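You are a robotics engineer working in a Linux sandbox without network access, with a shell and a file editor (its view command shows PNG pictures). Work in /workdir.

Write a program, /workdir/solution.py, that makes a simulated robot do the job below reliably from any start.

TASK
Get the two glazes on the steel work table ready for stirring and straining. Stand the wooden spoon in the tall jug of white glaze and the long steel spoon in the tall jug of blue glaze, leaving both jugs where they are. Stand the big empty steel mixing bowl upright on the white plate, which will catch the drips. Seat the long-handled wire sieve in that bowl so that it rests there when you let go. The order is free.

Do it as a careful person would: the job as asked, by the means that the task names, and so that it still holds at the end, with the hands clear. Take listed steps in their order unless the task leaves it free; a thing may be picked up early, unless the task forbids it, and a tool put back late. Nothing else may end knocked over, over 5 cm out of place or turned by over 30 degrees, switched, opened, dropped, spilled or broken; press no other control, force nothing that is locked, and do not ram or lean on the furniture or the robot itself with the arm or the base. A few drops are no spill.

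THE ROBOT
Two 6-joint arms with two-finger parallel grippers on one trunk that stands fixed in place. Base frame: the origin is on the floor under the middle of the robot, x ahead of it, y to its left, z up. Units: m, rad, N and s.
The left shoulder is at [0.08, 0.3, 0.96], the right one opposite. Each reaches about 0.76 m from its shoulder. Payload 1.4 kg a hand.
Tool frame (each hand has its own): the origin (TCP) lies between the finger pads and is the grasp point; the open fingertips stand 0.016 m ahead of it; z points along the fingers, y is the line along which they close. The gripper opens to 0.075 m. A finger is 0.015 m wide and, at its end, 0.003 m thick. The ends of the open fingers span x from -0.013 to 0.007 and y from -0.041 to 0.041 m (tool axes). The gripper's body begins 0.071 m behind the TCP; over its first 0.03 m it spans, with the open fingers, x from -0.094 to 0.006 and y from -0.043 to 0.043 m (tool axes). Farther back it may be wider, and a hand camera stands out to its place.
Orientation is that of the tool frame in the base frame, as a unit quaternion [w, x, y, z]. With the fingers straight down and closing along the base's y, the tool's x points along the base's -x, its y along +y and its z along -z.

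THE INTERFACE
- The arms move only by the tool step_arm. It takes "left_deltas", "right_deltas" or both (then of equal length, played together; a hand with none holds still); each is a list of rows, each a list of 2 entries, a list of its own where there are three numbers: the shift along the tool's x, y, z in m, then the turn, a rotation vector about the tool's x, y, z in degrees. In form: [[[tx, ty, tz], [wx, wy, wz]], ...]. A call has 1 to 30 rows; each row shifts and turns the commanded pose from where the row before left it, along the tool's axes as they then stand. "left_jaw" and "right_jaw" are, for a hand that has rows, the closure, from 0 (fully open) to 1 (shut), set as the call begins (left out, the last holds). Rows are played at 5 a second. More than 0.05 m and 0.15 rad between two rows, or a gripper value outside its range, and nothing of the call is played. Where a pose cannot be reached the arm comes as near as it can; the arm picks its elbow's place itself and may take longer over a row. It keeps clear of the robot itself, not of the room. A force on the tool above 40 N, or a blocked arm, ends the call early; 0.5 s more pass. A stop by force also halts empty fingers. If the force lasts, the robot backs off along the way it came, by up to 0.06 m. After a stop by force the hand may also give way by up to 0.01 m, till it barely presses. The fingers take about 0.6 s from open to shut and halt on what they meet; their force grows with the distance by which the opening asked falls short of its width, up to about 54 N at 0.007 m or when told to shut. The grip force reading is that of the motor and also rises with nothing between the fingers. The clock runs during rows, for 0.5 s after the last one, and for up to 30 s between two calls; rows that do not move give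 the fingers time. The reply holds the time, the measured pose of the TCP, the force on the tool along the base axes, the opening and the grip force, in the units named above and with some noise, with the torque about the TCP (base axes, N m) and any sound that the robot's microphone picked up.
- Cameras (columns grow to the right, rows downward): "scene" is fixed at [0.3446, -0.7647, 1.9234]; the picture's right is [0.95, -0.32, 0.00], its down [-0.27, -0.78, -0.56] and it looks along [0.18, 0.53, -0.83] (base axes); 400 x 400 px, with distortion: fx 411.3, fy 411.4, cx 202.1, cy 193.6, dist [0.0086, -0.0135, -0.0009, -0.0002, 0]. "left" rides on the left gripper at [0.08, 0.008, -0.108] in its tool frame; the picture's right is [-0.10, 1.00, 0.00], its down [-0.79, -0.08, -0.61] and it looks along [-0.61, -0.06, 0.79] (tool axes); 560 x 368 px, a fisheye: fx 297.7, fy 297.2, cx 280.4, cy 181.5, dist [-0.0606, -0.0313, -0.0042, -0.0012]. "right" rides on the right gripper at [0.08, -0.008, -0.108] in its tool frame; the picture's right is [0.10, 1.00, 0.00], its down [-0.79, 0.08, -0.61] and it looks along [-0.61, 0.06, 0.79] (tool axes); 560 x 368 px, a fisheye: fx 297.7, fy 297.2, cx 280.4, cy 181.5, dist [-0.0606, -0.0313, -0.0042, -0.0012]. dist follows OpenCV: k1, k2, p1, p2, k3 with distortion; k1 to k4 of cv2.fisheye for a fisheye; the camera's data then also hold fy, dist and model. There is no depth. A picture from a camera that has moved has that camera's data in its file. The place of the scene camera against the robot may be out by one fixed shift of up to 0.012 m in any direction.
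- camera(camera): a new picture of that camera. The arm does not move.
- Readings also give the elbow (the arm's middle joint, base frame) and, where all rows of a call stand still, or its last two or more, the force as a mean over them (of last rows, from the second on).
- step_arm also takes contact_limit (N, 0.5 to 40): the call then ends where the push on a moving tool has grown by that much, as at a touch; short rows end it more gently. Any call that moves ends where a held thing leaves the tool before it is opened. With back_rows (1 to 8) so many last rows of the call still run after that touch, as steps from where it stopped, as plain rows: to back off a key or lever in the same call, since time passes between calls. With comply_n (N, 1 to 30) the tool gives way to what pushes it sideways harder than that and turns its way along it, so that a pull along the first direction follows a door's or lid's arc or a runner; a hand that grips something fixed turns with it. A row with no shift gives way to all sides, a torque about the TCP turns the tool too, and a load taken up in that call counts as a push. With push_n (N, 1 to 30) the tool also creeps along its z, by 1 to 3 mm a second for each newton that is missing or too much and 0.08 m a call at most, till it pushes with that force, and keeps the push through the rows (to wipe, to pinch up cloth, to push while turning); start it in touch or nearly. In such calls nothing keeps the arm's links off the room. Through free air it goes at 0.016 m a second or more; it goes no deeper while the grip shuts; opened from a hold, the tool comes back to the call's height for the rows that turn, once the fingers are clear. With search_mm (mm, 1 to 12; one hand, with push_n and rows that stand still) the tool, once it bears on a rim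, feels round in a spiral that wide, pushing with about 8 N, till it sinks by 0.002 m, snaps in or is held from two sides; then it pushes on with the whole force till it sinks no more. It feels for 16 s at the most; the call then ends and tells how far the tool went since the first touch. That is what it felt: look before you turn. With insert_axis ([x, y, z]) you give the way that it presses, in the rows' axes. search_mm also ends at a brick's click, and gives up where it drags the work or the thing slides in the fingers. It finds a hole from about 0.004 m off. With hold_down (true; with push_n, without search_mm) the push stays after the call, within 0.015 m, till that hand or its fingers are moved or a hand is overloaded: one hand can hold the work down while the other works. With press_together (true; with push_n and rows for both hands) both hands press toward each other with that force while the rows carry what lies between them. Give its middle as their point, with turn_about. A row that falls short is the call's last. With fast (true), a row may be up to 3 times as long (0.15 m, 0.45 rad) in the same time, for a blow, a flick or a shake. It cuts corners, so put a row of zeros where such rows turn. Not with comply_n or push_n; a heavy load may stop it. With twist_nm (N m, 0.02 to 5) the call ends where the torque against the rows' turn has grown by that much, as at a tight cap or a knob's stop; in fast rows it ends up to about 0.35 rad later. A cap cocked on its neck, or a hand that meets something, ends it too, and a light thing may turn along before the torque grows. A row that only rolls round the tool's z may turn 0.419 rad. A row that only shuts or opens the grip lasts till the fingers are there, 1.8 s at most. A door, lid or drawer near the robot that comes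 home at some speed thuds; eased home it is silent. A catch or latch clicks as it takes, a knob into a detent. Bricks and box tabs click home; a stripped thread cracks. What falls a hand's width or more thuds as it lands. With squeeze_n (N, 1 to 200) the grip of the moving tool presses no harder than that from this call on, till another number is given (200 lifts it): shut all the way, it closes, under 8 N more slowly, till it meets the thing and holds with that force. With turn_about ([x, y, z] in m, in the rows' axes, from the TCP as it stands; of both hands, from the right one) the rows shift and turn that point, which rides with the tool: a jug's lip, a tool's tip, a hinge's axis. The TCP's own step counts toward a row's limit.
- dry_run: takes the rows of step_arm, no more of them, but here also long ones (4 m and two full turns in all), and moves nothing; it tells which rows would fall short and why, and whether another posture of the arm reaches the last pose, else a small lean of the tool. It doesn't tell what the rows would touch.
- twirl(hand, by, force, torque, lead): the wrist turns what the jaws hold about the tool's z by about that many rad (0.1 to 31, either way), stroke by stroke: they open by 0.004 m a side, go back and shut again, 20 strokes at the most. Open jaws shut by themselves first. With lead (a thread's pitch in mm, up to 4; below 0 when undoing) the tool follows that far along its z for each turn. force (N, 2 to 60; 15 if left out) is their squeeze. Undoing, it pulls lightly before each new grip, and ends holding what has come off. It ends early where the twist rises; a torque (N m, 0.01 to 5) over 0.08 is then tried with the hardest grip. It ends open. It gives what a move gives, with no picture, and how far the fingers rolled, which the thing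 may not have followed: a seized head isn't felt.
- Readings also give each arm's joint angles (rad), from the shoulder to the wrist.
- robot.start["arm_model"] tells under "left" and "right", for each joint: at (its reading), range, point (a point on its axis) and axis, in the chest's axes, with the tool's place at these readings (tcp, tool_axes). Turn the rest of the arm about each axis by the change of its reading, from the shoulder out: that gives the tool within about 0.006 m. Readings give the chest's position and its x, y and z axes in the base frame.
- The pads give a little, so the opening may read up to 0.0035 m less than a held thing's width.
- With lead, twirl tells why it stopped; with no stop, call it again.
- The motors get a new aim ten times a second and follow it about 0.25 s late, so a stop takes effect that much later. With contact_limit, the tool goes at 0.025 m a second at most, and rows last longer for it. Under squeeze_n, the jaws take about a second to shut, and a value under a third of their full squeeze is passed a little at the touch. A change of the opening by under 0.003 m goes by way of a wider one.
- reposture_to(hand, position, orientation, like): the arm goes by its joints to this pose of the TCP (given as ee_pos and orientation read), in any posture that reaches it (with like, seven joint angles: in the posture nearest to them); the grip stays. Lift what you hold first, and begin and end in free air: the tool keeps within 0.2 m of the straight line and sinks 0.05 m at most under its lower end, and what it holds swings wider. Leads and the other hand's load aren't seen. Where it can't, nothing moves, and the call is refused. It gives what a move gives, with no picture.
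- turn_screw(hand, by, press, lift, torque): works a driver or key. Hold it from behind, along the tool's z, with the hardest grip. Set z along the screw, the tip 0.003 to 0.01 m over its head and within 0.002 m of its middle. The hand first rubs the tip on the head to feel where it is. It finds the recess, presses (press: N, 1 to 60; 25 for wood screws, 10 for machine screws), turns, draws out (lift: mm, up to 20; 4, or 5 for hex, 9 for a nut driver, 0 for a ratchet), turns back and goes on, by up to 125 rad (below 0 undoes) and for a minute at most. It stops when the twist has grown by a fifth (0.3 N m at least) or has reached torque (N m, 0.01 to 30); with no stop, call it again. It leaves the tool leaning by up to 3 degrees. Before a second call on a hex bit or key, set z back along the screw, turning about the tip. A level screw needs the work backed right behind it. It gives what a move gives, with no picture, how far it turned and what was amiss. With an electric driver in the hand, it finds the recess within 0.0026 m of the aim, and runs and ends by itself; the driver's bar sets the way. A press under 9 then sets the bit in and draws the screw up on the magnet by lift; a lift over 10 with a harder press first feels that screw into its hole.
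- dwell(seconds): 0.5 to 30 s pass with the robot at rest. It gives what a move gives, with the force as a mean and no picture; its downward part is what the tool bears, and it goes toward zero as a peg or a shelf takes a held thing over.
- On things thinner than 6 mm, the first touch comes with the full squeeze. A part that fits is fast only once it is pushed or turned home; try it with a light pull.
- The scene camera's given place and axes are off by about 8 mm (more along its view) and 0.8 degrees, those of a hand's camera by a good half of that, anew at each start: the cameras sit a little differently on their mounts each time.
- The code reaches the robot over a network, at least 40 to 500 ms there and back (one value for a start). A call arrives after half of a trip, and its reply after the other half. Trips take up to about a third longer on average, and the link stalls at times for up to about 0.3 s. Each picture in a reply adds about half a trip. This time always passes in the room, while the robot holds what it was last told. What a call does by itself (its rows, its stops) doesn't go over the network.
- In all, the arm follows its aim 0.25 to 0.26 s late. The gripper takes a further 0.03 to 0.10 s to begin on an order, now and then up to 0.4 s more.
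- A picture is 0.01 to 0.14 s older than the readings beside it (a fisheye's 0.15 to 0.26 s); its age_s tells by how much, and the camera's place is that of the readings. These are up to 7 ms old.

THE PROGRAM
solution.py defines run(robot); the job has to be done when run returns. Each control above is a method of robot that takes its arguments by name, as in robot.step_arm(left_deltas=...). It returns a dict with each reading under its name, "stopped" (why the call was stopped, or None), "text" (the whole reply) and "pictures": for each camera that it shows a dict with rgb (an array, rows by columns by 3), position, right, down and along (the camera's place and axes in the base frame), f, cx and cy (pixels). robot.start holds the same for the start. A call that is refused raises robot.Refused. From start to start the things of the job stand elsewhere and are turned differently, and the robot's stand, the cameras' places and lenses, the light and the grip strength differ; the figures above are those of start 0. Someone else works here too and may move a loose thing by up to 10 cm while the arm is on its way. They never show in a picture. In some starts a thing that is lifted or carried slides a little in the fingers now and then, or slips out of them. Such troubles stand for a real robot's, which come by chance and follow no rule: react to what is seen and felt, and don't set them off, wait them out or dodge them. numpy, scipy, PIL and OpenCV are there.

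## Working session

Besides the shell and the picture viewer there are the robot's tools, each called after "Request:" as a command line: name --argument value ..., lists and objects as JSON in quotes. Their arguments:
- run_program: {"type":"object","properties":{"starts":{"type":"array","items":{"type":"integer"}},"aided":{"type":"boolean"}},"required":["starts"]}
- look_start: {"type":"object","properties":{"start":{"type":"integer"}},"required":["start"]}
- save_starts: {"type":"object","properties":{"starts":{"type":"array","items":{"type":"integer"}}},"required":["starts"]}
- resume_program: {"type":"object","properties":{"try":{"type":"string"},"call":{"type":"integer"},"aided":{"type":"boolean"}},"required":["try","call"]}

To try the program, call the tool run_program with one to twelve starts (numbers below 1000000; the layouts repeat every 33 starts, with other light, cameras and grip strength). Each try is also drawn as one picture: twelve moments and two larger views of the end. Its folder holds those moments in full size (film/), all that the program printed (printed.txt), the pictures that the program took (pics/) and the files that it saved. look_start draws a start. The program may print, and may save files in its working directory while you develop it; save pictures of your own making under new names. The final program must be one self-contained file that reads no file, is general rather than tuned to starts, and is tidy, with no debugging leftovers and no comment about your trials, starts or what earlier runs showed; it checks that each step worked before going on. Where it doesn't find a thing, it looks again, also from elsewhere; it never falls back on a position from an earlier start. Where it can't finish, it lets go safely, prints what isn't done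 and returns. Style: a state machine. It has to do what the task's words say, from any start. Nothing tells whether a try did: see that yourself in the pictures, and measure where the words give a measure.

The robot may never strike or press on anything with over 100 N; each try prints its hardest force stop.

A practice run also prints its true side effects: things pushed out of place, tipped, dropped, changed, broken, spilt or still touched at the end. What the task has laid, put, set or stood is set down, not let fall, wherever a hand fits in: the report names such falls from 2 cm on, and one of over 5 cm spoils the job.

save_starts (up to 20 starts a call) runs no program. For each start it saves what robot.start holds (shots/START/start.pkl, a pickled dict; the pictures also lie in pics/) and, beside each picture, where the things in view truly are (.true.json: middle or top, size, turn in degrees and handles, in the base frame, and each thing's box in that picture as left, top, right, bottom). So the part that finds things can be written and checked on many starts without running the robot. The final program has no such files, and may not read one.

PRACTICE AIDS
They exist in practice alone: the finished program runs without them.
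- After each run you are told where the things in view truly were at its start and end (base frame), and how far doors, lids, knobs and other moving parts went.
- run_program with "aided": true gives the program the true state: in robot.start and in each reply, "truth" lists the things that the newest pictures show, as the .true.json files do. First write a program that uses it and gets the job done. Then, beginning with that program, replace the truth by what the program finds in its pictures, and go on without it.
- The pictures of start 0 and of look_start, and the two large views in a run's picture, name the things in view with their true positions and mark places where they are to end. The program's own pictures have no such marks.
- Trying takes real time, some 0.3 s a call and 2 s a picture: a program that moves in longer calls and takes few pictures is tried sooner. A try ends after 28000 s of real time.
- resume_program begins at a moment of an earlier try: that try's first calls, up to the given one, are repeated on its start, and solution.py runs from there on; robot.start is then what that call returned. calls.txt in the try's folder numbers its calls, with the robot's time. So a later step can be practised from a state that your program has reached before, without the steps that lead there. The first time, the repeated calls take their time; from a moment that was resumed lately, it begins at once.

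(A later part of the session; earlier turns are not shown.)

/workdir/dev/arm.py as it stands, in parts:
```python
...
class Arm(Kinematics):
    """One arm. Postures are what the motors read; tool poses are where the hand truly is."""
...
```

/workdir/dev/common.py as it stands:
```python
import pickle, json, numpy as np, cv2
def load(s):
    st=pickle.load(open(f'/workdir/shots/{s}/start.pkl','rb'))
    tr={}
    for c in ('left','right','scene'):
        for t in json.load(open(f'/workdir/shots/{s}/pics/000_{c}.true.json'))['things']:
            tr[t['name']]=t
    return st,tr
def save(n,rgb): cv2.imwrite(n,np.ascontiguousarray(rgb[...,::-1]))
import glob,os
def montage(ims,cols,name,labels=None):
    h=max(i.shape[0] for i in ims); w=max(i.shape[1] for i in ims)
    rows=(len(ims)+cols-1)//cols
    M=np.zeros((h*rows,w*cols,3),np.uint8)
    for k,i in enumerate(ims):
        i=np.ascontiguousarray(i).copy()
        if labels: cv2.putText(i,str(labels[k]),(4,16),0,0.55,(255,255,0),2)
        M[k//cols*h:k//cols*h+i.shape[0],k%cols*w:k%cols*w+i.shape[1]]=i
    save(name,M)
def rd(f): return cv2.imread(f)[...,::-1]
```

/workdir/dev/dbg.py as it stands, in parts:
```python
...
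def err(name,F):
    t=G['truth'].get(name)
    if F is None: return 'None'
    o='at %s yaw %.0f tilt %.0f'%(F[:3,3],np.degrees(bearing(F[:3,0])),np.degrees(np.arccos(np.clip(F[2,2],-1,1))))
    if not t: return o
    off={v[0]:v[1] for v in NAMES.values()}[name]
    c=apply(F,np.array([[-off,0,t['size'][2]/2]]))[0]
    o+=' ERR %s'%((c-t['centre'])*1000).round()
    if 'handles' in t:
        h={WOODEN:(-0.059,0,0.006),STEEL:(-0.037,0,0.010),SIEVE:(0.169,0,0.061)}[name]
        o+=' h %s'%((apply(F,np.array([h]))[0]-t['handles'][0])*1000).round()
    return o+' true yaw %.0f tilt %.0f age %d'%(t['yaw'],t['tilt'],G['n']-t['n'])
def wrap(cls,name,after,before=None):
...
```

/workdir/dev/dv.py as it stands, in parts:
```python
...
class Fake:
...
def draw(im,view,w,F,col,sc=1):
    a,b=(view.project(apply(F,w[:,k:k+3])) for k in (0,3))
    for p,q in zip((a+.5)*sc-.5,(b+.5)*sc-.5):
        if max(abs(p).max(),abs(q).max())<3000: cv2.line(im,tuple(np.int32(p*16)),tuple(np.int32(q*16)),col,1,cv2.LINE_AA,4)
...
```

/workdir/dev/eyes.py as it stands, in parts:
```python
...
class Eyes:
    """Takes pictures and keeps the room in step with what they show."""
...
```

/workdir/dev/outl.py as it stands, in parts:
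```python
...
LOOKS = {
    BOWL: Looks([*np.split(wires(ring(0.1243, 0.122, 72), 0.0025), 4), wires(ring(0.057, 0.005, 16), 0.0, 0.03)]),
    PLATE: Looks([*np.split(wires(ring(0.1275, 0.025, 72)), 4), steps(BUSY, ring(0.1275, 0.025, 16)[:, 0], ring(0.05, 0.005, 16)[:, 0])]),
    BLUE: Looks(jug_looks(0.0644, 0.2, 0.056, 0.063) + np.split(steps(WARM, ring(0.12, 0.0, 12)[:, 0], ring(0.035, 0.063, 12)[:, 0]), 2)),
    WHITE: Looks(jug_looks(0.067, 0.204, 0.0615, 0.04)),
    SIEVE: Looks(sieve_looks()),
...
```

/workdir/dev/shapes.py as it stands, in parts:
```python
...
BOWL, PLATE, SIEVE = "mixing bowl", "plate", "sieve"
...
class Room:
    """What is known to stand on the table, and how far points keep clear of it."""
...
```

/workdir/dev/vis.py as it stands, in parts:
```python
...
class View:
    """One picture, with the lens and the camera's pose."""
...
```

Request:
run_program --starts '[2,27,5]' --aided true

```text
start 2: the program ran to its end; ended at 595 s after 302 calls; force stops 0; side effects: none; picture: runs/013_start2/film.png
truly, at the start (base frame, m): wooden spoon middle [0.46, -0.38, 0.908], turned 90.0 degrees; white glaze jug middle [0.482, -0.151, 1.002], turned -75.0 degrees; serving spoon middle [0.52, -0.4, 0.911], turned 90.0 degrees; blue glaze jug middle [0.492, -0.018, 1.0], turned 16.0 degrees; steel mixing bowl middle [0.65, -0.4, 0.962], turned 90.0 degrees; sieve middle [0.419, 0.556, 0.946], turned -172.0 degrees; teal gel colour middle [0.478, -0.597, 0.956], turned 85.0 degrees; white plate middle [0.515, 0.21, 0.913], turned 90.0 degrees; egg yellow gel colour middle [0.49, -0.649, 0.956], turned 100.0 degrees; lid middle [0.478, -0.597, 1.008], turned 85.0 degrees; white gel colour middle [0.478, -0.701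, 0.956], turned 115.0 degrees; lid middle [0.49, -0.649, 1.008], turned 100.0 degrees; lid middle [0.478, -0.701, 1.008], turned 115.0 degrees; red rubber spatula middle [0.534, -0.817, 1.02], turned 101.0 degrees; utensil crock middle [0.54, -0.84, 0.98], turned 90.0 degrees
truly, at the end (base frame, m): wooden spoon middle [0.44, -0.182, 1.051], turned 11.0 degrees; white glaze jug middle [0.482, -0.151, 1.002], turned -75.0 degrees; serving spoon middle [0.495, 0.021, 1.032], turned -53.0 degrees; blue glaze jug middle [0.492, -0.018, 1.0], turned 16.0 degrees; steel mixing bowl middle [0.517, 0.217, 0.967], turned 125.0 degrees; plate top [0.515, 0.21, 0.905], turned 90.0 degrees; sieve middle [0.453, 0.258, 0.99], turned 153.0 degrees; lid middle [0.478, -0.597, 1.008], turned 85.0 degrees; lid middle [0.49, -0.649, 1.008], turned 100.0 degrees; teal gel colour middle [0.478, -0.597, 0.956], turned 85.0 degrees; lid middle [0.478, -0.701, 1.008], turned 115.0 degrees; egg yellow gel colour middle [0.49, -0.649, 0.956], turned 100.0 degrees; white gel colour middle [0.478, -0.701, 0.956], turned 115.0 degrees
ALIGN: no way to set the mixing bowl down as it is held
CARRY: stopped in row 8 (right hand): the held thing left the tool; the commanded pose is now the measured one
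ALIGN: no way to set the wooden spoon down as it is held

start 27: the program ran to its end; ended at 832 s after 405 calls; force stops 0; side effects: none; picture: runs/013_start27/film.png
truly, at the start (base frame, m): wooden spoon middle [0.41, -0.48, 0.908], turned 90.0 degrees; white glaze jug middle [0.432, -0.251, 1.002], turned -75.0 degrees; griddle stand middle [-1.115, -0.322, 0.325], turned 90.0 degrees; serving spoon middle [0.667, -0.401, 0.911], turned -3.0 degrees; blue glaze jug middle [0.442, -0.118, 1.0], turned 16.0 degrees; steel mixing bowl middle [0.66, -0.531, 0.962], turned -3.0 degrees; plate top [0.465, 0.11, 0.905], turned 90.0 degrees; sieve middle [0.48, 0.44, 0.946], turned -180.0 degrees; teal gel colour middle [0.428, -0.697, 0.956], turned 85.0 degrees; white plate middle [0.465, 0.11, 0.913], turned 90.0 degrees; lid middle [0.428, -0.697, 1.008], turned 85.0 degrees; egg yellow gel colour middle [0.44, -0.749, 0.956], turned 100.0 degrees; white gel colour middle [0.428, -0.801, 0.956], turned 115.0 degrees; lid middle [0.44, -0.749, 1.008], turned 100.0 degrees; lid middle [0.428, -0.801, 1.008], turned 115.0 degrees; red rubber spatula middle [0.484, -0.917, 1.02], turned 101.0 degrees
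truly, at the end (base frame, m): wooden spoon middle [0.415, -0.267, 1.036], turned -9.0 degrees; white glaze jug middle [0.432, -0.251, 1.002], turned -75.0 degrees; griddle stand middle [-1.115, -0.322, 0.325], turned 90.0 degrees; serving spoon middle [0.432, -0.127, 1.029], turned 22.0 degrees; blue glaze jug middle [0.442, -0.118, 1.0], turned 16.0 degrees; steel mixing bowl middle [0.468, 0.099, 0.967], turned 57.0 degrees; plate top [0.465, 0.11, 0.905], turned 90.0 degrees; sieve middle [0.429, 0.165, 0.99], turned 123.0 degrees; lid middle [0.428, -0.697, 1.008], turned 85.0 degrees; teal gel colour middle [0.428, -0.697, 0.956], turned 85.0 degrees; lid middle [0.44, -0.749, 1.008], turned 100.0 degrees; lid middle [0.428, -0.801, 1.008], turned 115.0 degrees; egg yellow gel colour middle [0.44, -0.749, 0.956], turned 100.0 degrees; white gel colour middle [0.428, -0.801, 0.956], turned 115.0 degrees
truly, parts that move: glucose pump slides from 0 (shut) to 22 (open) mm: -0 at the start, -0 to -0 on the way, -0 at the end; blender disc turns from 0 (shut) to 360 (open) degrees: 0 at the start, 0 to 0 on the way, 0 at the end
CARRY: no free way for the arm
CARRY: no free way for the arm
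CARRY: no free way for the arm
CARRY: no free way for the arm
CARRY: right hand out of reach, approached as far as the arm can
CARRY: right hand out of reach, approached as far as the arm can
CARRY: right hand out of reach, approached as far as the arm can

start 5: the program ran to its end; ended at 744 s after 364 calls; force stops 0; side effects: none; picture: runs/013_start5/film.png
truly, at the start (base frame, m): wooden spoon middle [0.51, -0.43, 0.908], turned 90.0 degrees; white glaze jug middle [0.532, -0.201, 1.002], turned -75.0 degrees; serving spoon middle [0.57, -0.45, 0.911], turned 90.0 degrees; blue glaze jug middle [0.542, -0.068, 1.0], turned 16.0 degrees; steel mixing bowl middle [0.7, -0.45, 0.962], turned 90.0 degrees; plate top [0.565, 0.16, 0.905], turned 90.0 degrees; sieve middle [0.572, 0.506, 0.946], turned 178.0 degrees; white plate middle [0.565, 0.16, 0.913], turned 90.0 degrees; teal gel colour middle [0.528, -0.647, 0.956], turned 85.0 degrees; lid middle [0.528, -0.647, 1.008], turned 85.0 degrees; egg yellow gel colour middle [0.54, -0.699, 0.956], turned 100.0 degrees; white gel colour middle [0.528, -0.751, 0.956], turned 115.0 degrees; lid middle [0.54, -0.699, 1.008], turned 100.0 degrees; lid middle [0.528, -0.751, 1.008], turned 115.0 degrees; red rubber spatula middle [0.584, -0.867, 1.02], turned 101.0 degrees
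truly, at the end (base frame, m): wooden spoon middle [0.515, -0.233, 1.037], turned 0.0 degrees; white glaze jug middle [0.532, -0.201, 1.002], turned -75.0 degrees; serving spoon middle [0.51, -0.432, 0.911], turned 67.0 degrees; blue glaze jug middle [0.542, -0.068, 1.0], turned 16.0 degrees; steel mixing bowl middle [0.608, -0.449, 0.962], turned 75.0 degrees; plate top [0.565, 0.16, 0.905], turned 90.0 degrees; sieve middle [0.572, 0.506, 0.946], turned 178.0 degrees; lid middle [0.528, -0.647, 1.008], turned 85.0 degrees; lid middle [0.54, -0.699, 1.008], turned 100.0 degrees; teal gel colour middle [0.528, -0.647, 0.956], turned 85.0 degrees; lid middle [0.528, -0.751, 1.008], turned 115.0 degrees; egg yellow gel colour middle [0.54, -0.699, 0.956], turned 100.0 degrees
ALIGN: no way to set the mixing bowl down as it is held
ALIGN: no way to set the mixing bowl down as it is held
ALIGN: no way to set the mixing bowl down as it is held
ALIGN: no way to set the mixing bowl down as it is held
APPROACH: no way to take hold of the steel spoon
APPROACH: no way to take hold of the steel spoon
APPROACH: no way to take hold of the steel spoon
APPROACH: no way to take hold of the steel spoon
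ALIGN: no way to set the mixing bowl down as it is held
ALIGN: no way to set the mixing bowl down as it is held
ALIGN: no way to set the mixing bowl down as it is held
ALIGN: no way to set the mixing bowl down as it is held
Not done: the mixing bowl is not seen on the plate.
Not done: the sieve is not seen in the mixing bowl.
```

```bash
cd /workdir/runs; sed -E 's/ +/ /g; s/ true yaw/ T/; s/mixing //; s/ spoon//g' 013_start2/log.txt | cut -c1-190
```

```text
SURVEY None call 0 t 0.0
 calibrated right [ 0.6 1.3 -0.4 1.9]
 calibrated left [ 0.8 1.1 -0.6 -1.7]
 search bowl True 0.74 at [ 0.647 -0.396 0.9 ] yaw -0 tilt 0 ERR [-3. 4. 1.] T 90 tilt 0 age 0 3.4s
 search blue jug True 0.49 at [ 0.508 -0.012 0.9 ] yaw 15 tilt 0 ERR [-2. 1. 0.] T 16 tilt 0 age 0 3.6s
 search plate True 0.90 at [0.511 0.209 0.9 ] yaw -0 tilt 0 ERR [-4. -1. 0.] T 90 tilt 0 age 5 3.4s
 search sieve True 0.79 at [0.48 0.561 0.9 ] yaw -172 tilt 0 ERR [ 1. -3. 1.] h [ 1. -4. 0.] T -172 tilt 0 age 0 3.8s
 search white jug True 0.41 at [ 0.487 -0.169 0.9 ] yaw -75 tilt 0 ERR [-0. -0. -0.] T -75 tilt 0 age 0 4.1s
 search wooden True 0.77 at [ 0.459 -0.376 0.9 ] yaw 90 tilt 0 ERR [-1. 4. 0.] h [-0. 4. 0.] T 90 tilt 0 age 0 4.6s
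 search steel True 0.98 at [ 0.52 -0.398 0.9 ] yaw 89 tilt 0 ERR [-0. 2. -1.] h [-0. 2. 0.] T 90 tilt 0 age 0 4.5s
 scene [ 0. -5. 3.] [-0.1 0. -0.1]
 bottles [ 0.481 -0.694] [ 0.492 -0.642] [ 0.48 -0.59]
LOCATE bowl call 45 t 72.1
APPROACH bowl call 45 t 72.1
 plan right direct [-0.105 0.06 0.108] [ 0.51 0.62 -0.6 ] [-15. 25. 63. 64. 47. -69.] 0.1s
 recheck bowl [106. 117.] 0.91 at [ 0.647 -0.396 0.9 ] yaw -1 tilt 0 ERR [-3. 4. 1.] T 90 tilt 0 age 0
GRASP bowl call 49 t 109.6
 grip 0.0 -> 0.0088 call 54
CARRY bowl call 54 t 117.8
 over change inf [ 52. 42. 38. 52. 27. -38.] 0.4s
ALIGN bowl call 56 t 126.7
 held bowl 0.20 shift [21. -5. -4.] turn [ -2. -44. -8.] open 0.0073 at [0.48 0.262 1.062] yaw 40 tilt 47 ERR [19. 35. 63.] T 125 tilt 11 age 0 0.3s
 recheck plate [ 6. 12.] 0.48 at [0.514 0.209 0.9 ] yaw -0 tilt 0 ERR [-1. -1. 0.] T 90 tilt 0 age 0
PRINT ALIGN: no way to set the bowl down as it is held
RECOVER bowl call 58 t 126.7
 !!MOVED bowl [0.463, 0.181, 1.041] 125.0 11 -> [0.598, -0.388, 1.006] 87.0 11 calls 58 59
 !!MOVED bowl [0.598, -0.388, 1.006] 87.0 11 -> [0.645, -0.396, 0.968] 90.0 7 calls 59 60
 !!MOVED bowl [0.645, -0.396, 0.968] 90.0 7 -> [0.637, -0.392, 0.962] 90.0 0 calls 60 61
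 grip 0.05 -> 0.0498 call 61
LOCATE bowl call 62 t 140.8
 search bowl True 0.84 at [ 0.634 -0.387 0.9 ] yaw 1 tilt 0 ERR [-3. 5. 1.] T 90 tilt 0 age 0 1.5s
APPROACH bowl call 74 t 161.2
 plan right direct [-0.105 0.06 0.108] [ 0.51 0.62 -0.6 ] [-15. 23. 66. 64. 48. -71.] 0.1s
 recheck bowl [104. 117.] 0.90 at [ 0.635 -0.388 0.9 ] yaw 0 tilt 0 ERR [-2. 4. 1.] T 90 tilt 0 age 0
GRASP bowl call 78 t 168.3
 !!MOVED bowl [0.637, -0.392, 0.962] 90.0 0 -> [0.634, -0.394, 0.964] 88.0 1 calls 83 84
 grip 0.0 -> 0.0085 call 84
CARRY bowl call 84 t 177.7
 over change inf [ 52. 42. 38. 52. 27. -38.] 0.3s
ALIGN bowl call 86 t 186.8
 held bowl 0.51 shift [-19. -3. 32.] turn [16. 11. 19.] open 0.0078 at [0.47 0.163 1.001] yaw 8 tilt 4 ERR [ 2. -21. 11.] T 122 tilt 8 age 0 0.3s
 recheck plate [ 6. 11.] 0.52 at [0.513 0.209 0.9 ] yaw -0 tilt 0 ERR [-2. -1. 0.] T 90 tilt 0 age 0
 over change 0.17 [ 51. 40. 46. 43. 31. -45.] 0.3s
 held bowl 0.60 shift [-17. -0. 24.] turn [6. 2. 8.] open 0.0078 at [0.473 0.195 0.99 ] yaw 4 tilt 6 ERR [ -4. -12. 5.] T 128 tilt 7 age 0 0.3s
 recheck plate [ 3. 11.] 0.29 at [0.514 0.208 0.9 ] yaw -0 tilt 0 ERR [-1. -2. 0.] T 90 tilt 0 age 0
 over change 0.14 [ 52. 38. 49. 40. 23. -44.] 0.3s
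 held bowl 0.59 shift [ 17. -1. -18.] turn [-11. -6. -8.] open 0.0078 at [0.484 0.189 1.006] yaw 14 tilt 6 ERR [-4. -8. 2.] T 124 tilt 7 age 0 0.3s
 recheck plate [ 4. 12.] 0.38 at [0.513 0.208 0.9 ] yaw -0 tilt 0 ERR [-2. -2. 0.] T 90 tilt 0 age 0
 over change 0.04 [ 52. 38. 47. 42. 24. -45.] 0.0s
PLACE bowl call 94 t 196.6
 grip 0.05 -> 0.0497 call 99
VERIFY bowl call 100 t 210.6
 search bowl True 0.96 at [0.516 0.217 0.905] yaw -0 tilt 0 ERR [-1. -1. 1.] T 125 tilt 0 age 0 1.5s
LOCATE wooden call 113 t 238.4
APPROACH wooden call 113 t 238.4
 plan right direct [-0.091 0. 0.018] [-0.17 -0. -0.98] [-24. 40. 50. 87. -9. 64.] 2.9s
 recheck wooden [42. 47.] 0.90 at [ 0.46 -0.376 0.9 ] yaw 90 tilt 0 ERR [-0. 4. 0.] h [-0. 4. 0.] T 90 tilt 0 age 0
GRASP wooden call 117 t 246.8
 grip 0.0 -> 0.0112 call 120
CARRY wooden call 120 t 252.7
 STOP 122 stopped in row 8 (right hand): the held thing left the tool; the comma 
PRINT CARRY: stopped in row 8 (right hand): the held thing left the tool; the commanded pose is now the measured one
RECOVER wooden call 122 t 257.7
 grip 0.036 -> 0.036 call 123
LOCATE wooden call 124 t 260.8
 search wooden True 0.77 at [ 0.469 -0.416 0.9 ] yaw 91 tilt 0 ERR [-0. 5. 0.] h [-1. 5. 0.] T 90 tilt 13 age 0 2.3s
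APPROACH wooden call 136 t 283.8
 plan right direct [-0.071 0. 0.019] [-0.26 -0. -0.97] [-24. 42. 46. 87. -13. 63.] 2.6s
 recheck wooden [51. 55.] 0.92 at [ 0.468 -0.41 0.9 ] yaw 91 tilt 0 ERR [-1. 11. 0.] h [-1. 11. 0.] T 90 tilt 13 age 0
GRASP wooden call 140 t 292.7
 grip 0.0 -> 0.0111 call 146
CARRY wooden call 146 t 302.4
 over change inf [ 11. -15. 131. -46. 14. 3.] 0.2s
ALIGN wooden call 149 t 313.1
 held wooden 0.52 shift [-28. -0. 1.] turn [ 1. -3. 1.] open 0.0111 at [ 0.309 -0.206 1.324] yaw 16 tilt 134 ERR [ 2. -3. 6.] h [ 4. -5. 6.] T 13 tilt 130 age 0 0.3s
 recheck white jug [36. 57.] 0.64 at [ 0.487 -0.171 0.9 ] yaw -75 tilt 0 ERR [-0. -2. -0.] T -75 tilt 0 age 0
PRINT ALIGN: no way to set the wooden down as it is held
RECOVER wooden call 151 t 313.1
 !!MOVED wooden [0.302, -0.206, 1.313] 13.0 130 -> [0.502, -0.461, 1.093] 85.0 47 calls 151 152
 !!MOVED wooden [0.502, -0.461, 1.093] 85.0 47 -> [0.472, -0.421, 0.995] 90.0 24 calls 152 153
 !!MOVED wooden [0.472, -0.421, 0.995] 90.0 24 -> [0.469, -0.42, 0.91] 90.0 12 calls 153 154
 grip 0.036 -> 0.036 call 155
LOCATE wooden call 156 t 329.4
 search wooden True 0.78 at [ 0.469 -0.414 0.9 ] yaw 91 tilt 0 ERR [-0. 6. 0.] h [-0. 6. 0.] T 90 tilt 13 age 0 2.1s
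APPROACH wooden call 168 t 351.9
 plan right direct [-0.071 0. 0.02 ] [-0.26 -0.05 -0.96] [-25. 38. 52. 82. -12. 62.] 2.5s
 recheck wooden [50. 52.] 0.96 at [ 0.469 -0.409 0.9 ] yaw 91 tilt 0 ERR [ 0. 11. 0.] h [-0. 11. 0.] T 90 tilt 13 age 0
GRASP wooden call 174 t 362.8
 grip 0.0 -> 0.0111 call 180
CARRY wooden call 180 t 372.8
 over change inf [ 17. -16. 139. -57. 1. -2.] 0.2s
ALIGN wooden call 183 t 383.1
 held wooden 0.58 shift [-21. 0. 0.] turn [ 0. -1. 1.] open 0.0111 at [ 0.294 -0.225 1.319] yaw 19 tilt 140 ERR [ 6. -0. 0.] h [ 8. -2. 2.] T 17 tilt 141 age 0 0.3s
 recheck white jug [37. 57.] 0.64 at [ 0.487 -0.171 0.9 ] yaw -75 tilt 0 ERR [-0. -2. -0.] T -75 tilt 0 age 0
 over change 0.06 [ 17. -16. 142. -59. 2. -3.] 0.0s
PLACE wooden call 185 t 383.1
 grip 0.036 -> 0.036 call 190
VERIFY wooden call 191 t 397.6
 standing wooden True 0.72 at [ 0.452 -0.182 1.045] yaw 14 tilt 104 ERR [ 4. -2. -8.] h [ 3. -3. -9.] T 11 tilt 101 age 0
LOCATE steel call 203 t 419.6
APPROACH steel call 203 t 419.6
 plan right TURN [-0.026 0. 0.02 ] [ 0. -0.1 -0.99] [ -10. 41. 49. 85. 1. -101.] 1.9s
 recheck steel [79. 77.] 1.03 at [ 0.52 -0.395 0.9 ] yaw 89 tilt 0 ERR [ 2. 6. -1.] h [ 1. 7. -1.] T 89 tilt 14 age 0
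GRASP steel call 208 t 429.4
 grip 0.0 -> 0.0111 call 212
TURN steel call 212 t 436.3
 grip 0.036 -> 0.036 call 214
LOCATE steel call 215 t 444.9
 search steel True 0.99 at [ 0.519 -0.359 0.9 ] yaw 57 tilt 0 ERR [ 0. 5. -1.] h [-0. 6. -1.] T 57 tilt 17 age 0 2.0s
APPROACH steel call 227 t 464.5
 plan right direct [-0.086 0. 0.02 ] [ 0.26 -0. -0.97] [-29. 35. 63. 82. 15. 93.] 0.5s
 recheck steel [84. 83.] 1.01 at [ 0.521 -0.36 0.9 ] yaw 58 tilt 0 ERR [ 2. 4. -1.] h [ 2. 5. -1.] T 57 tilt 17 age 0
GRASP steel call 233 t 474.4
 grip 0.0 -> 0.0157 call 239
CARRY steel call 239 t 483.9
 over change inf [32. 3. 88. 9. 3. -2.] 0.2s
ALIGN steel call 242 t 494.8
 held steel 0.29 shift [-36. -2. -14.] turn [ 0. -6. 2.] open 0.0153 at [ 0.41 -0.073 1.32 ] yaw 37 tilt 129 ERR [-10. -9. 30.] h [ -8. -13. 29.] T 27 tilt 127 age 0 0.3s
 recheck blue jug [32. 55.] 0.59 at [ 0.508 -0.011 0.9 ] yaw 15 tilt 0 ERR [-2. 2. 0.] T 16 tilt 0 age 0
 over change 0.30 [32. 13. 73. 26. 2. -4.] 0.0s
 held steel 0.27 shift [20. -0. 6.] turn [0. 8. 0.] open 0.0151 at [ 0.434 -0.062 1.271] yaw 34 tilt 110 ERR [-2. -4. 10.] h [ 4. -5. 11.] T 20 tilt 117 age 0 0.3s
 recheck blue jug [34. 51.] 0.67 at [ 0.507 -0.011 0.9 ] yaw 15 tilt 0 ERR [-2. 2. 0.] T 16 tilt 0 age 0
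 over change 0.07 [32. 11. 75. 22. 3. -4.] 0.0s
PLACE steel call 247 t 497.0
 grip 0.036 -> 0.036 call 252
VERIFY steel call 253 t 511.2
 standing steel True 0.50 at [0.5 0.008 1.035] yaw -60 tilt 110 ERR [-2. -6. -1.] h [-1. -6. -1.] T -53 tilt 112 age 0
LOCATE sieve call 265 t 532.0
APPROACH sieve call 265 t 532.0
 plan left direct [0.165 0. 0.062] [-0.72 -0. -0.69] [ 53. -5. 107. 44. -31. 38.] 0.0s
 recheck sieve [ 94. 132.] 0.72 at [0.481 0.562 0.9 ] yaw -172 tilt 0 ERR [ 1. -3. 1.] h [ 1. -4. 0.] T -172 tilt 0 age 0
GRASP sieve call 271 t 538.5
 grip 0.0 -> 0.0251 call 275
CARRY sieve call 275 t 545.3
 over change inf [ 3. 0. 76. 86. -12. 33.] 0.2s
ALIGN sieve call 277 t 551.4
 held sieve 0.52 shift [-2. -1. -4.] turn [1. 6. 2.] open 0.0251 at [0.42 0.244 1.1 ] yaw 153 tilt 16 ERR [ 1. -4. 4.] h [ 2. -3. 8.] T 154 tilt 15 age 0 0.2s
 recheck bowl [ 79. 114.] 0.69 at [0.514 0.216 0.905] yaw -1 tilt 0 ERR [-3. -2. 1.] T 125 tilt 0 age 0
 over change 0.13 [ 5. -5. 83. 78. -15. 32.] 0.0s
 held sieve 0.52 shift [-1. 0. -1.] turn [-0. 0. 1.] open 0.0251 at [0.426 0.242 1.112] yaw 153 tilt 18 ERR [ 0. -4. 5.] h [ 1. -3. 9.] T 154 tilt 16 age 0 0.2s
 recheck bowl [ 87. 122.] 0.71 at [0.514 0.216 0.905] yaw -0 tilt 0 ERR [-3. -2. 1.] T 125 tilt 0 age 0
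 over change 0.01 [ 5. -5. 84. 78. -15. 31.] 0.0s
PLACE sieve call 282 t 553.7
 !!MOVED bowl [0.517, 0.218, 0.967] 125.0 0 -> [0.513, 0.219, 0.97] 125.0 4 calls 284 285
 !!MOVED bowl [0.513, 0.219, 0.97] 125.0 4 -> [0.517, 0.217, 0.967] 125.0 0 calls 286 287
 grip 0.06 -> 0.0601 call 287
VERIFY sieve call 288 t 566.6
 search bowl True 0.88 at [0.516 0.217 0.905] yaw -1 tilt 0 ERR [-1. 0. 1.] T 125 tilt 0 age 0 1.8s
 seated True 0.75 at [0.486 0.243 0.925] yaw 152 tilt 23 ERR [-1. 1. 2.] h [-1. 1. 1.] T 153 tilt 24 age 0
FINISH sieve call 300 t 589.3
END 302 594.8 {'bowl': 2, 'wooden': 3, 'steel': 2, 'sieve': 1} cpu 68
```

```bash
cd /workdir/runs; cat > ../dev/l2.sh <<'E'
#!/bin/bash
sed -E 's/ +/ /g; s/ true yaw/ T/; s/mixing //g; s/ spoon//g; s/ age 0//; s/ t [0-9.]+$//; s/([0-9])\.([] ])/\1\2/g; s/\[ /[/g; s/ [0-9.]+s$//' "$@" | grep -v -E "^(LOCATE|GRASP|CARRY|ALIGN|PLACE|VERIFY|RECOVER)" | cut -c1-170
E
chmod +x ../dev/l2.sh; ../dev/l2.sh 013_start27/log.txt | grep -v -E "MOVED|recheck|grip|search .* True|APPROACH"; echo; ../dev/l2.sh 013_start5/log.txt | grep -v -E "MOVED|recheck|grip|APPROACH|search .* True"
```

```text
SURVEY None call 0
 calibrated right [0.6 -0.8 1.6 -2.1]
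 calibrated left [0.9 -2.5 0.3 -2.1]
 scene [4 3 5] [-0.3 -0.3 -0.1]
 bottles [0.426 -0.799] [0.438 -0.747] [0.425 -0.694]
 plan right direct [-0.121 0 0.108] [0.2 -0.26 -0.94] [-17 43 31 89 -12 -105]
 over change inf [50 24 60 80 -13 -102]
 held bowl 0.49 shift [-1 -6 -2] turn [1 -4 -0] open 0.0167 at [0.425 0.094 1.045] yaw 67 tilt 12 ERR [5 2 3] T 68 tilt 14
 over change 0.09 [52 23 63 78 -18 -100]
 plan right direct [-0.091 0 0.018] [-0.09 -0 -1 ] [-40 41 49 87 -5 52]
PRINT CARRY: no free way for the arm
 plan right direct [-0.091 0 0.018] [-0.09 -0 -1 ] [-41 40 50 86 -5 51]
PRINT CARRY: no free way for the arm
 plan right direct [-0.091 0 0.018] [-0.09 -0 -1 ] [-41 40 50 86 -5 51]
PRINT CARRY: no free way for the arm
 plan right direct [-0.091 0 0.018] [-0.09 -0 -1 ] [-41 40 50 86 -5 51]
PRINT CARRY: no free way for the arm
 plan right TURN [-0.076 0 0.019] [0.5 0 -0.87] [-11 42 49 58 2 -4]
TURN steel call 184
 plan right direct [-0.086 0 0.02 ] [0.26 -0 -0.97] [-32 41 53 85 13 95]
 over change inf [25 -18 109 8 -2 2]
 held steel 0.22 shift [-10 -1 -3] turn [1 6 1] open 0.0161 at [0.333 -0.177 1.276] yaw 26 tilt 124 ERR [-8 -9 5] h [-3 -7 9] T 25 tilt 133
 over change 0.07 [25 -16 111 4 -1 2]
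 standing steel True 0.52 at [0.408 -0.142 1.037] yaw 19 tilt 81 ERR [-15 -10 10] h [-6 -7 11] T 22 tilt 115
 plan left direct [0.165 0 0.062] [-0.72 -0 -0.69] [32 -12 115 33 -24 27]
 over change inf [-7 3 73 87 -19 54]
 held sieve 0.41 shift [1 -1 -4] turn [1 0 1] open 0.0253 at [0.399 0.14 1.102] yaw 126 tilt 23 ERR [-2 -4 3] h [2 -1 4] T 128 tilt 23
 over change 0.03 [-7 3 74 86 -19 53]
 seated True 0.69 at [0.45 0.126 0.928] yaw 122 tilt 22 ERR [-0 -6 4] h [-1 -4 -0] T 123 tilt 24
 plan right direct [-0.091 0 0.018] [-0.17 -0 -0.98] [-40 37 55 81 -9 51]
PRINT CARRY: right hand out of reach, approached as far as the arm can
 plan right direct [-0.091 0 0.018] [-0.17 -0 -0.98] [-40 38 53 82 -9 51]
PRINT CARRY: right hand out of reach, approached as far as the arm can
 plan right direct [-0.091 0 0.018] [-0.17 -0 -0.98] [-41 38 53 82 -9 51]
PRINT CARRY: right hand out of reach, approached as far as the arm can
 plan right direct [-0.091 0 0.019] [-0.26 -0 -0.97] [-40 35 58 77 -13 52]
 over change inf [16 -31 147 -54 -20 -7]
 held wooden 0.44 shift [-11 -1 -3] turn [0 -3 0] open 0.011 at [0.246 -0.325 1.287] yaw 11 tilt 146 ERR [-0 -2 0] h [0 -3 1] T 10 tilt 147
 over change 0.16 [16 -33 143 -45 -21 -6]
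 held wooden 0.45 shift [-0 -0 -3] turn [0 -0 -0] open 0.011 at [0.251 -0.323 1.28 ] yaw 11 tilt 143 ERR [-2 -3 -2] h [-2 -3 -2] T 10 tilt 143
 over change 0.01 [15 -32 143 -44 -20 -6]
 standing wooden True 0.82 at [0.412 -0.276 1.044] yaw -9 tilt 113 ERR [-8 -4 5] h [-7 -5 5] T -9 tilt 119
FINISH wooden call 403
END 405 831.8 {'bowl': 1, 'wooden': 8, 'steel': 2, 'sieve': 1} cpu 102

SURVEY None call 0
 calibrated right [1.5 -0.6 -2.8 -2.3]
 calibrated left [0.8 -2.9 0.5 -3.9]
 scene [0 -3 0] [-0 0 0.1]
 bottles [0.522 -0.646] [0.535 -0.698] [0.524 -0.75 ]
 plan right direct [-0.093 0.078 0.108] [0.61 0.53 -0.6 ] [-18 36 49 59 46 -56]
 over change inf [46 40 44 45 25 -31]
 held bowl 0.27 shift [25 -4 -9] turn [-9 -37 -11] open 0.0061 at [0.534 0.204 1.048] yaw 51 tilt 39 ERR [8 37 43] T 122 tilt 7
PRINT ALIGN: no way to set the bowl down as it is held
 plan right direct [-0.105 0.06 0.108] [0.51 0.62 -0.6 ] [-20 37 46 70 51 -69]
 over change inf [42 39 44 51 35 -41]
 held bowl 0.31 shift [-13 -2 11] turn [15 -5 3] open 0.0146 at [0.542 0.132 1.038] yaw 20 tilt 16 ERR [-4 -11 -3] T 123 tilt 13
PRINT ALIGN: no way to set the bowl down as it is held
 plan right direct [-0.093 0.078 0.108] [0.61 0.53 -0.6 ] [-18 28 61 54 45 -56]
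 over change inf [46 40 44 45 25 -31]
 held bowl 0.26 shift [-28 -6 24] turn [14 -14 12] open 0.0064 at [0.545 0.168 1.035] yaw 17 tilt 25 ERR [10 13 38] T 121 tilt 7
PRINT ALIGN: no way to set the bowl down as it is held
 plan right direct [-0.105 0.06 0.108] [0.51 0.62 -0.6 ] [-21 30 56 68 52 -71]
 over change inf [42 39 44 51 35 -41]
 held bowl 0.35 shift [-22 -8 26] turn [23 -3 9] open 0.0141 at [0.54 0.13 1.036] yaw 10 tilt 16 ERR [-4 -12 -3] T 121 tilt 13
PRINT ALIGN: no way to set the bowl down as it is held
 plan right direct [-0.091 0 0.021] [-0.09 -0.17 -0.98] [-32 46 40 82 4 62]
 over change inf [13 -12 125 -39 -6 -2]
 held wooden 0.43 shift [1 2 -7] turn [0 -1 0] open 0.0114 at [0.387 -0.255 1.3 ] yaw 10 tilt 133 ERR [1 5 -7] h [3 3 -6] T 7 tilt 135
 over change 0.06 [12 -11 123 -36 -5 -2]
 standing wooden True 0.72 at [0.502 -0.239 1.039] yaw -1 tilt 68 ERR [-7 -2 5] h [-8 -3 3] T 0 tilt 118
 plan right direct [-0.093 0.078 0.108] [0.61 0.53 -0.6 ] [-18 23 68 52 46 -56]
 over change inf [46 40 44 45 25 -31]
 held bowl 0.40 shift [-24 -9 24] turn [23 -3 10] open 0.0134 at [0.543 0.127 1.032] yaw 9 tilt 16 ERR [-5 -15 -0] T 116 tilt 11
PRINT ALIGN: no way to set the bowl down as it is held
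 plan right direct [-0.093 0.078 0.108] [0.61 0.53 -0.6 ] [-19 21 71 53 47 -58]
 over change inf [46 40 44 45 25 -31]
 held bowl 0.26 shift [19 -3 -8] turn [-5 -20 -7] open 0.0077 at [0.553 0.167 1.066] yaw 44 tilt 28 ERR [9 12 31] T 114 tilt 9
PRINT ALIGN: no way to set the bowl down as it is held
 plan right direct [-0.093 0.078 0.108] [0.61 0.53 -0.6 ] [-19 18 75 51 46 -57]
 over change inf [46 40 44 45 25 -31]
 held bowl 0.39 shift [-16 -5 18] turn [19 -3 7] open 0.013 at [0.542 0.128 1.028] yaw 15 tilt 15 ERR [-6 -14 -1] T 116 tilt 11
PRINT ALIGN: no way to set the bowl down as it is held
 plan right direct [-0.093 0.078 0.108] [0.61 0.53 -0.6 ] [-20 16 78 50 46 -57]
 over change inf [46 40 44 45 25 -31]
 held bowl 0.30 shift [35 -6 -14] turn [-10 -32 -15] open 0.0078 at [0.554 0.19 1.074] yaw 55 tilt 37 ERR [8 30 39] T 112 tilt 6
PRINT ALIGN: no way to set the bowl down as it is held
 search steel False 0.58 at [0.503 -0.433 0.9 ] yaw 68 tilt 0 ERR [-7 -1 -1] h [-5 -1 -1] T 67 tilt 14
 standing steel True 0.54 at [0.586 -0.098 1.04 ] yaw 131 tilt 98 ERR [85 330 127] h [103 360 164] T 67 tilt 14
FINISH steel call 362
PRINT Not done: the bowl is not seen on the plate.
PRINT Not done: the sieve is not seen in the bowl.
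END 364 743.5 {'bowl': 8, 'wooden': 1, 'steel': 5} cpu 80
```

```bash
cd /workdir/dev; cat >> dv.py <<'E'
def records(run,kind=None):
    d=f'/workdir/runs/{run}'; out=[]
    for r in pickle.load(open(d+'/rec.pkl','rb')):
        if kind and r['kind']!=kind: continue
        r['run']=run; r['load']=lambda r=r:[mkview(d,v) for v in r['views']]; out.append(r)
    return out
def mkview(d,v):
    w=View.__new__(View); w.__dict__.update(v); w.free=cv2.imdecode(v['free'],0); w.fields={}
    w.rgb=np.ascontiguousarray(rd(f"{d}/pics/{v['index']:03d}_{v['camera']}.png")); return w
def shown(v,sc=1):
    im=v.rgb.copy(); im[v.free==0]=(im[v.free==0]*0.6+[0,0,90]).astype(np.uint8); return cv2.resize(im,None,fx=sc,fy=sc,interpolation=cv2.INTER_CUBIC)
class Hand:
    def __init__(s,a): s.hand,s.T,s.o=a
    def tool(s): return s.T
    def reading(s,k): return s.o
def eyes_for(r):
    e=Eyes.__new__(Eyes); e.room=Room(); e.room.things=dict(r['things']); e.room.doubtful=set(r['doubtful']); st,_=load(0); e.arms=[Arm(Fake(st),h) for h in('right','left')]; return e
def edges(name): return LOOKS[name].probes[LOOKS[name].probes[:,7]==0]
E
python - <<'E'
from dv import *
ims=[]
for run,k in (('013_start2',0),('013_start5',0),('013_start27',0)):
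    r=[r for r in records(run,'held') if r['args'][1]==BOWL][k]; (h,T,o),name,g=r['args']
    for v in r['load']():
        im=shown(v); draw(im,v,edges(name),T@np.linalg.inv(g),(255,0,0)); ims.append(im)
montage(ims[0::2]+ims[1::2],3,'m.png')
E
```

```text
[ WARN:0@0.946] global loadsave.cpp:275 findDecoder imread_('/workdir/runs/013_start2/pics/057_right.png'): can't open/read file: check file path/integrity
Traceback (most recent call last):
  File "<stdin>", line 5, in <module>
  File "/workdir/dev/dv.py", line 32, in <lambda>
    r['run']=run; r['load']=lambda r=r:[mkview(d,v) for v in r['views']]; out.append(r)
                                        ~~~~~~^^^^^
  File "/workdir/dev/dv.py", line 36, in mkview
    w.rgb=np.ascontiguousarray(rd(f"{d}/pics/{v['index']:03d}_{v['camera']}.png")); return w
                               ~~^^^^^^^^^^^^^^^^^^^^^^^^^^^^^^^^^^^^^^^^^^^^^^^^
  File "/workdir/dev/common.py", line 20, in rd
    def rd(f): return cv2.imread(f)[...,::-1]
                      ~~~~~~~~~~~~~^^^^^^^^^^
TypeError: 'NoneType' object is not subscriptable
```

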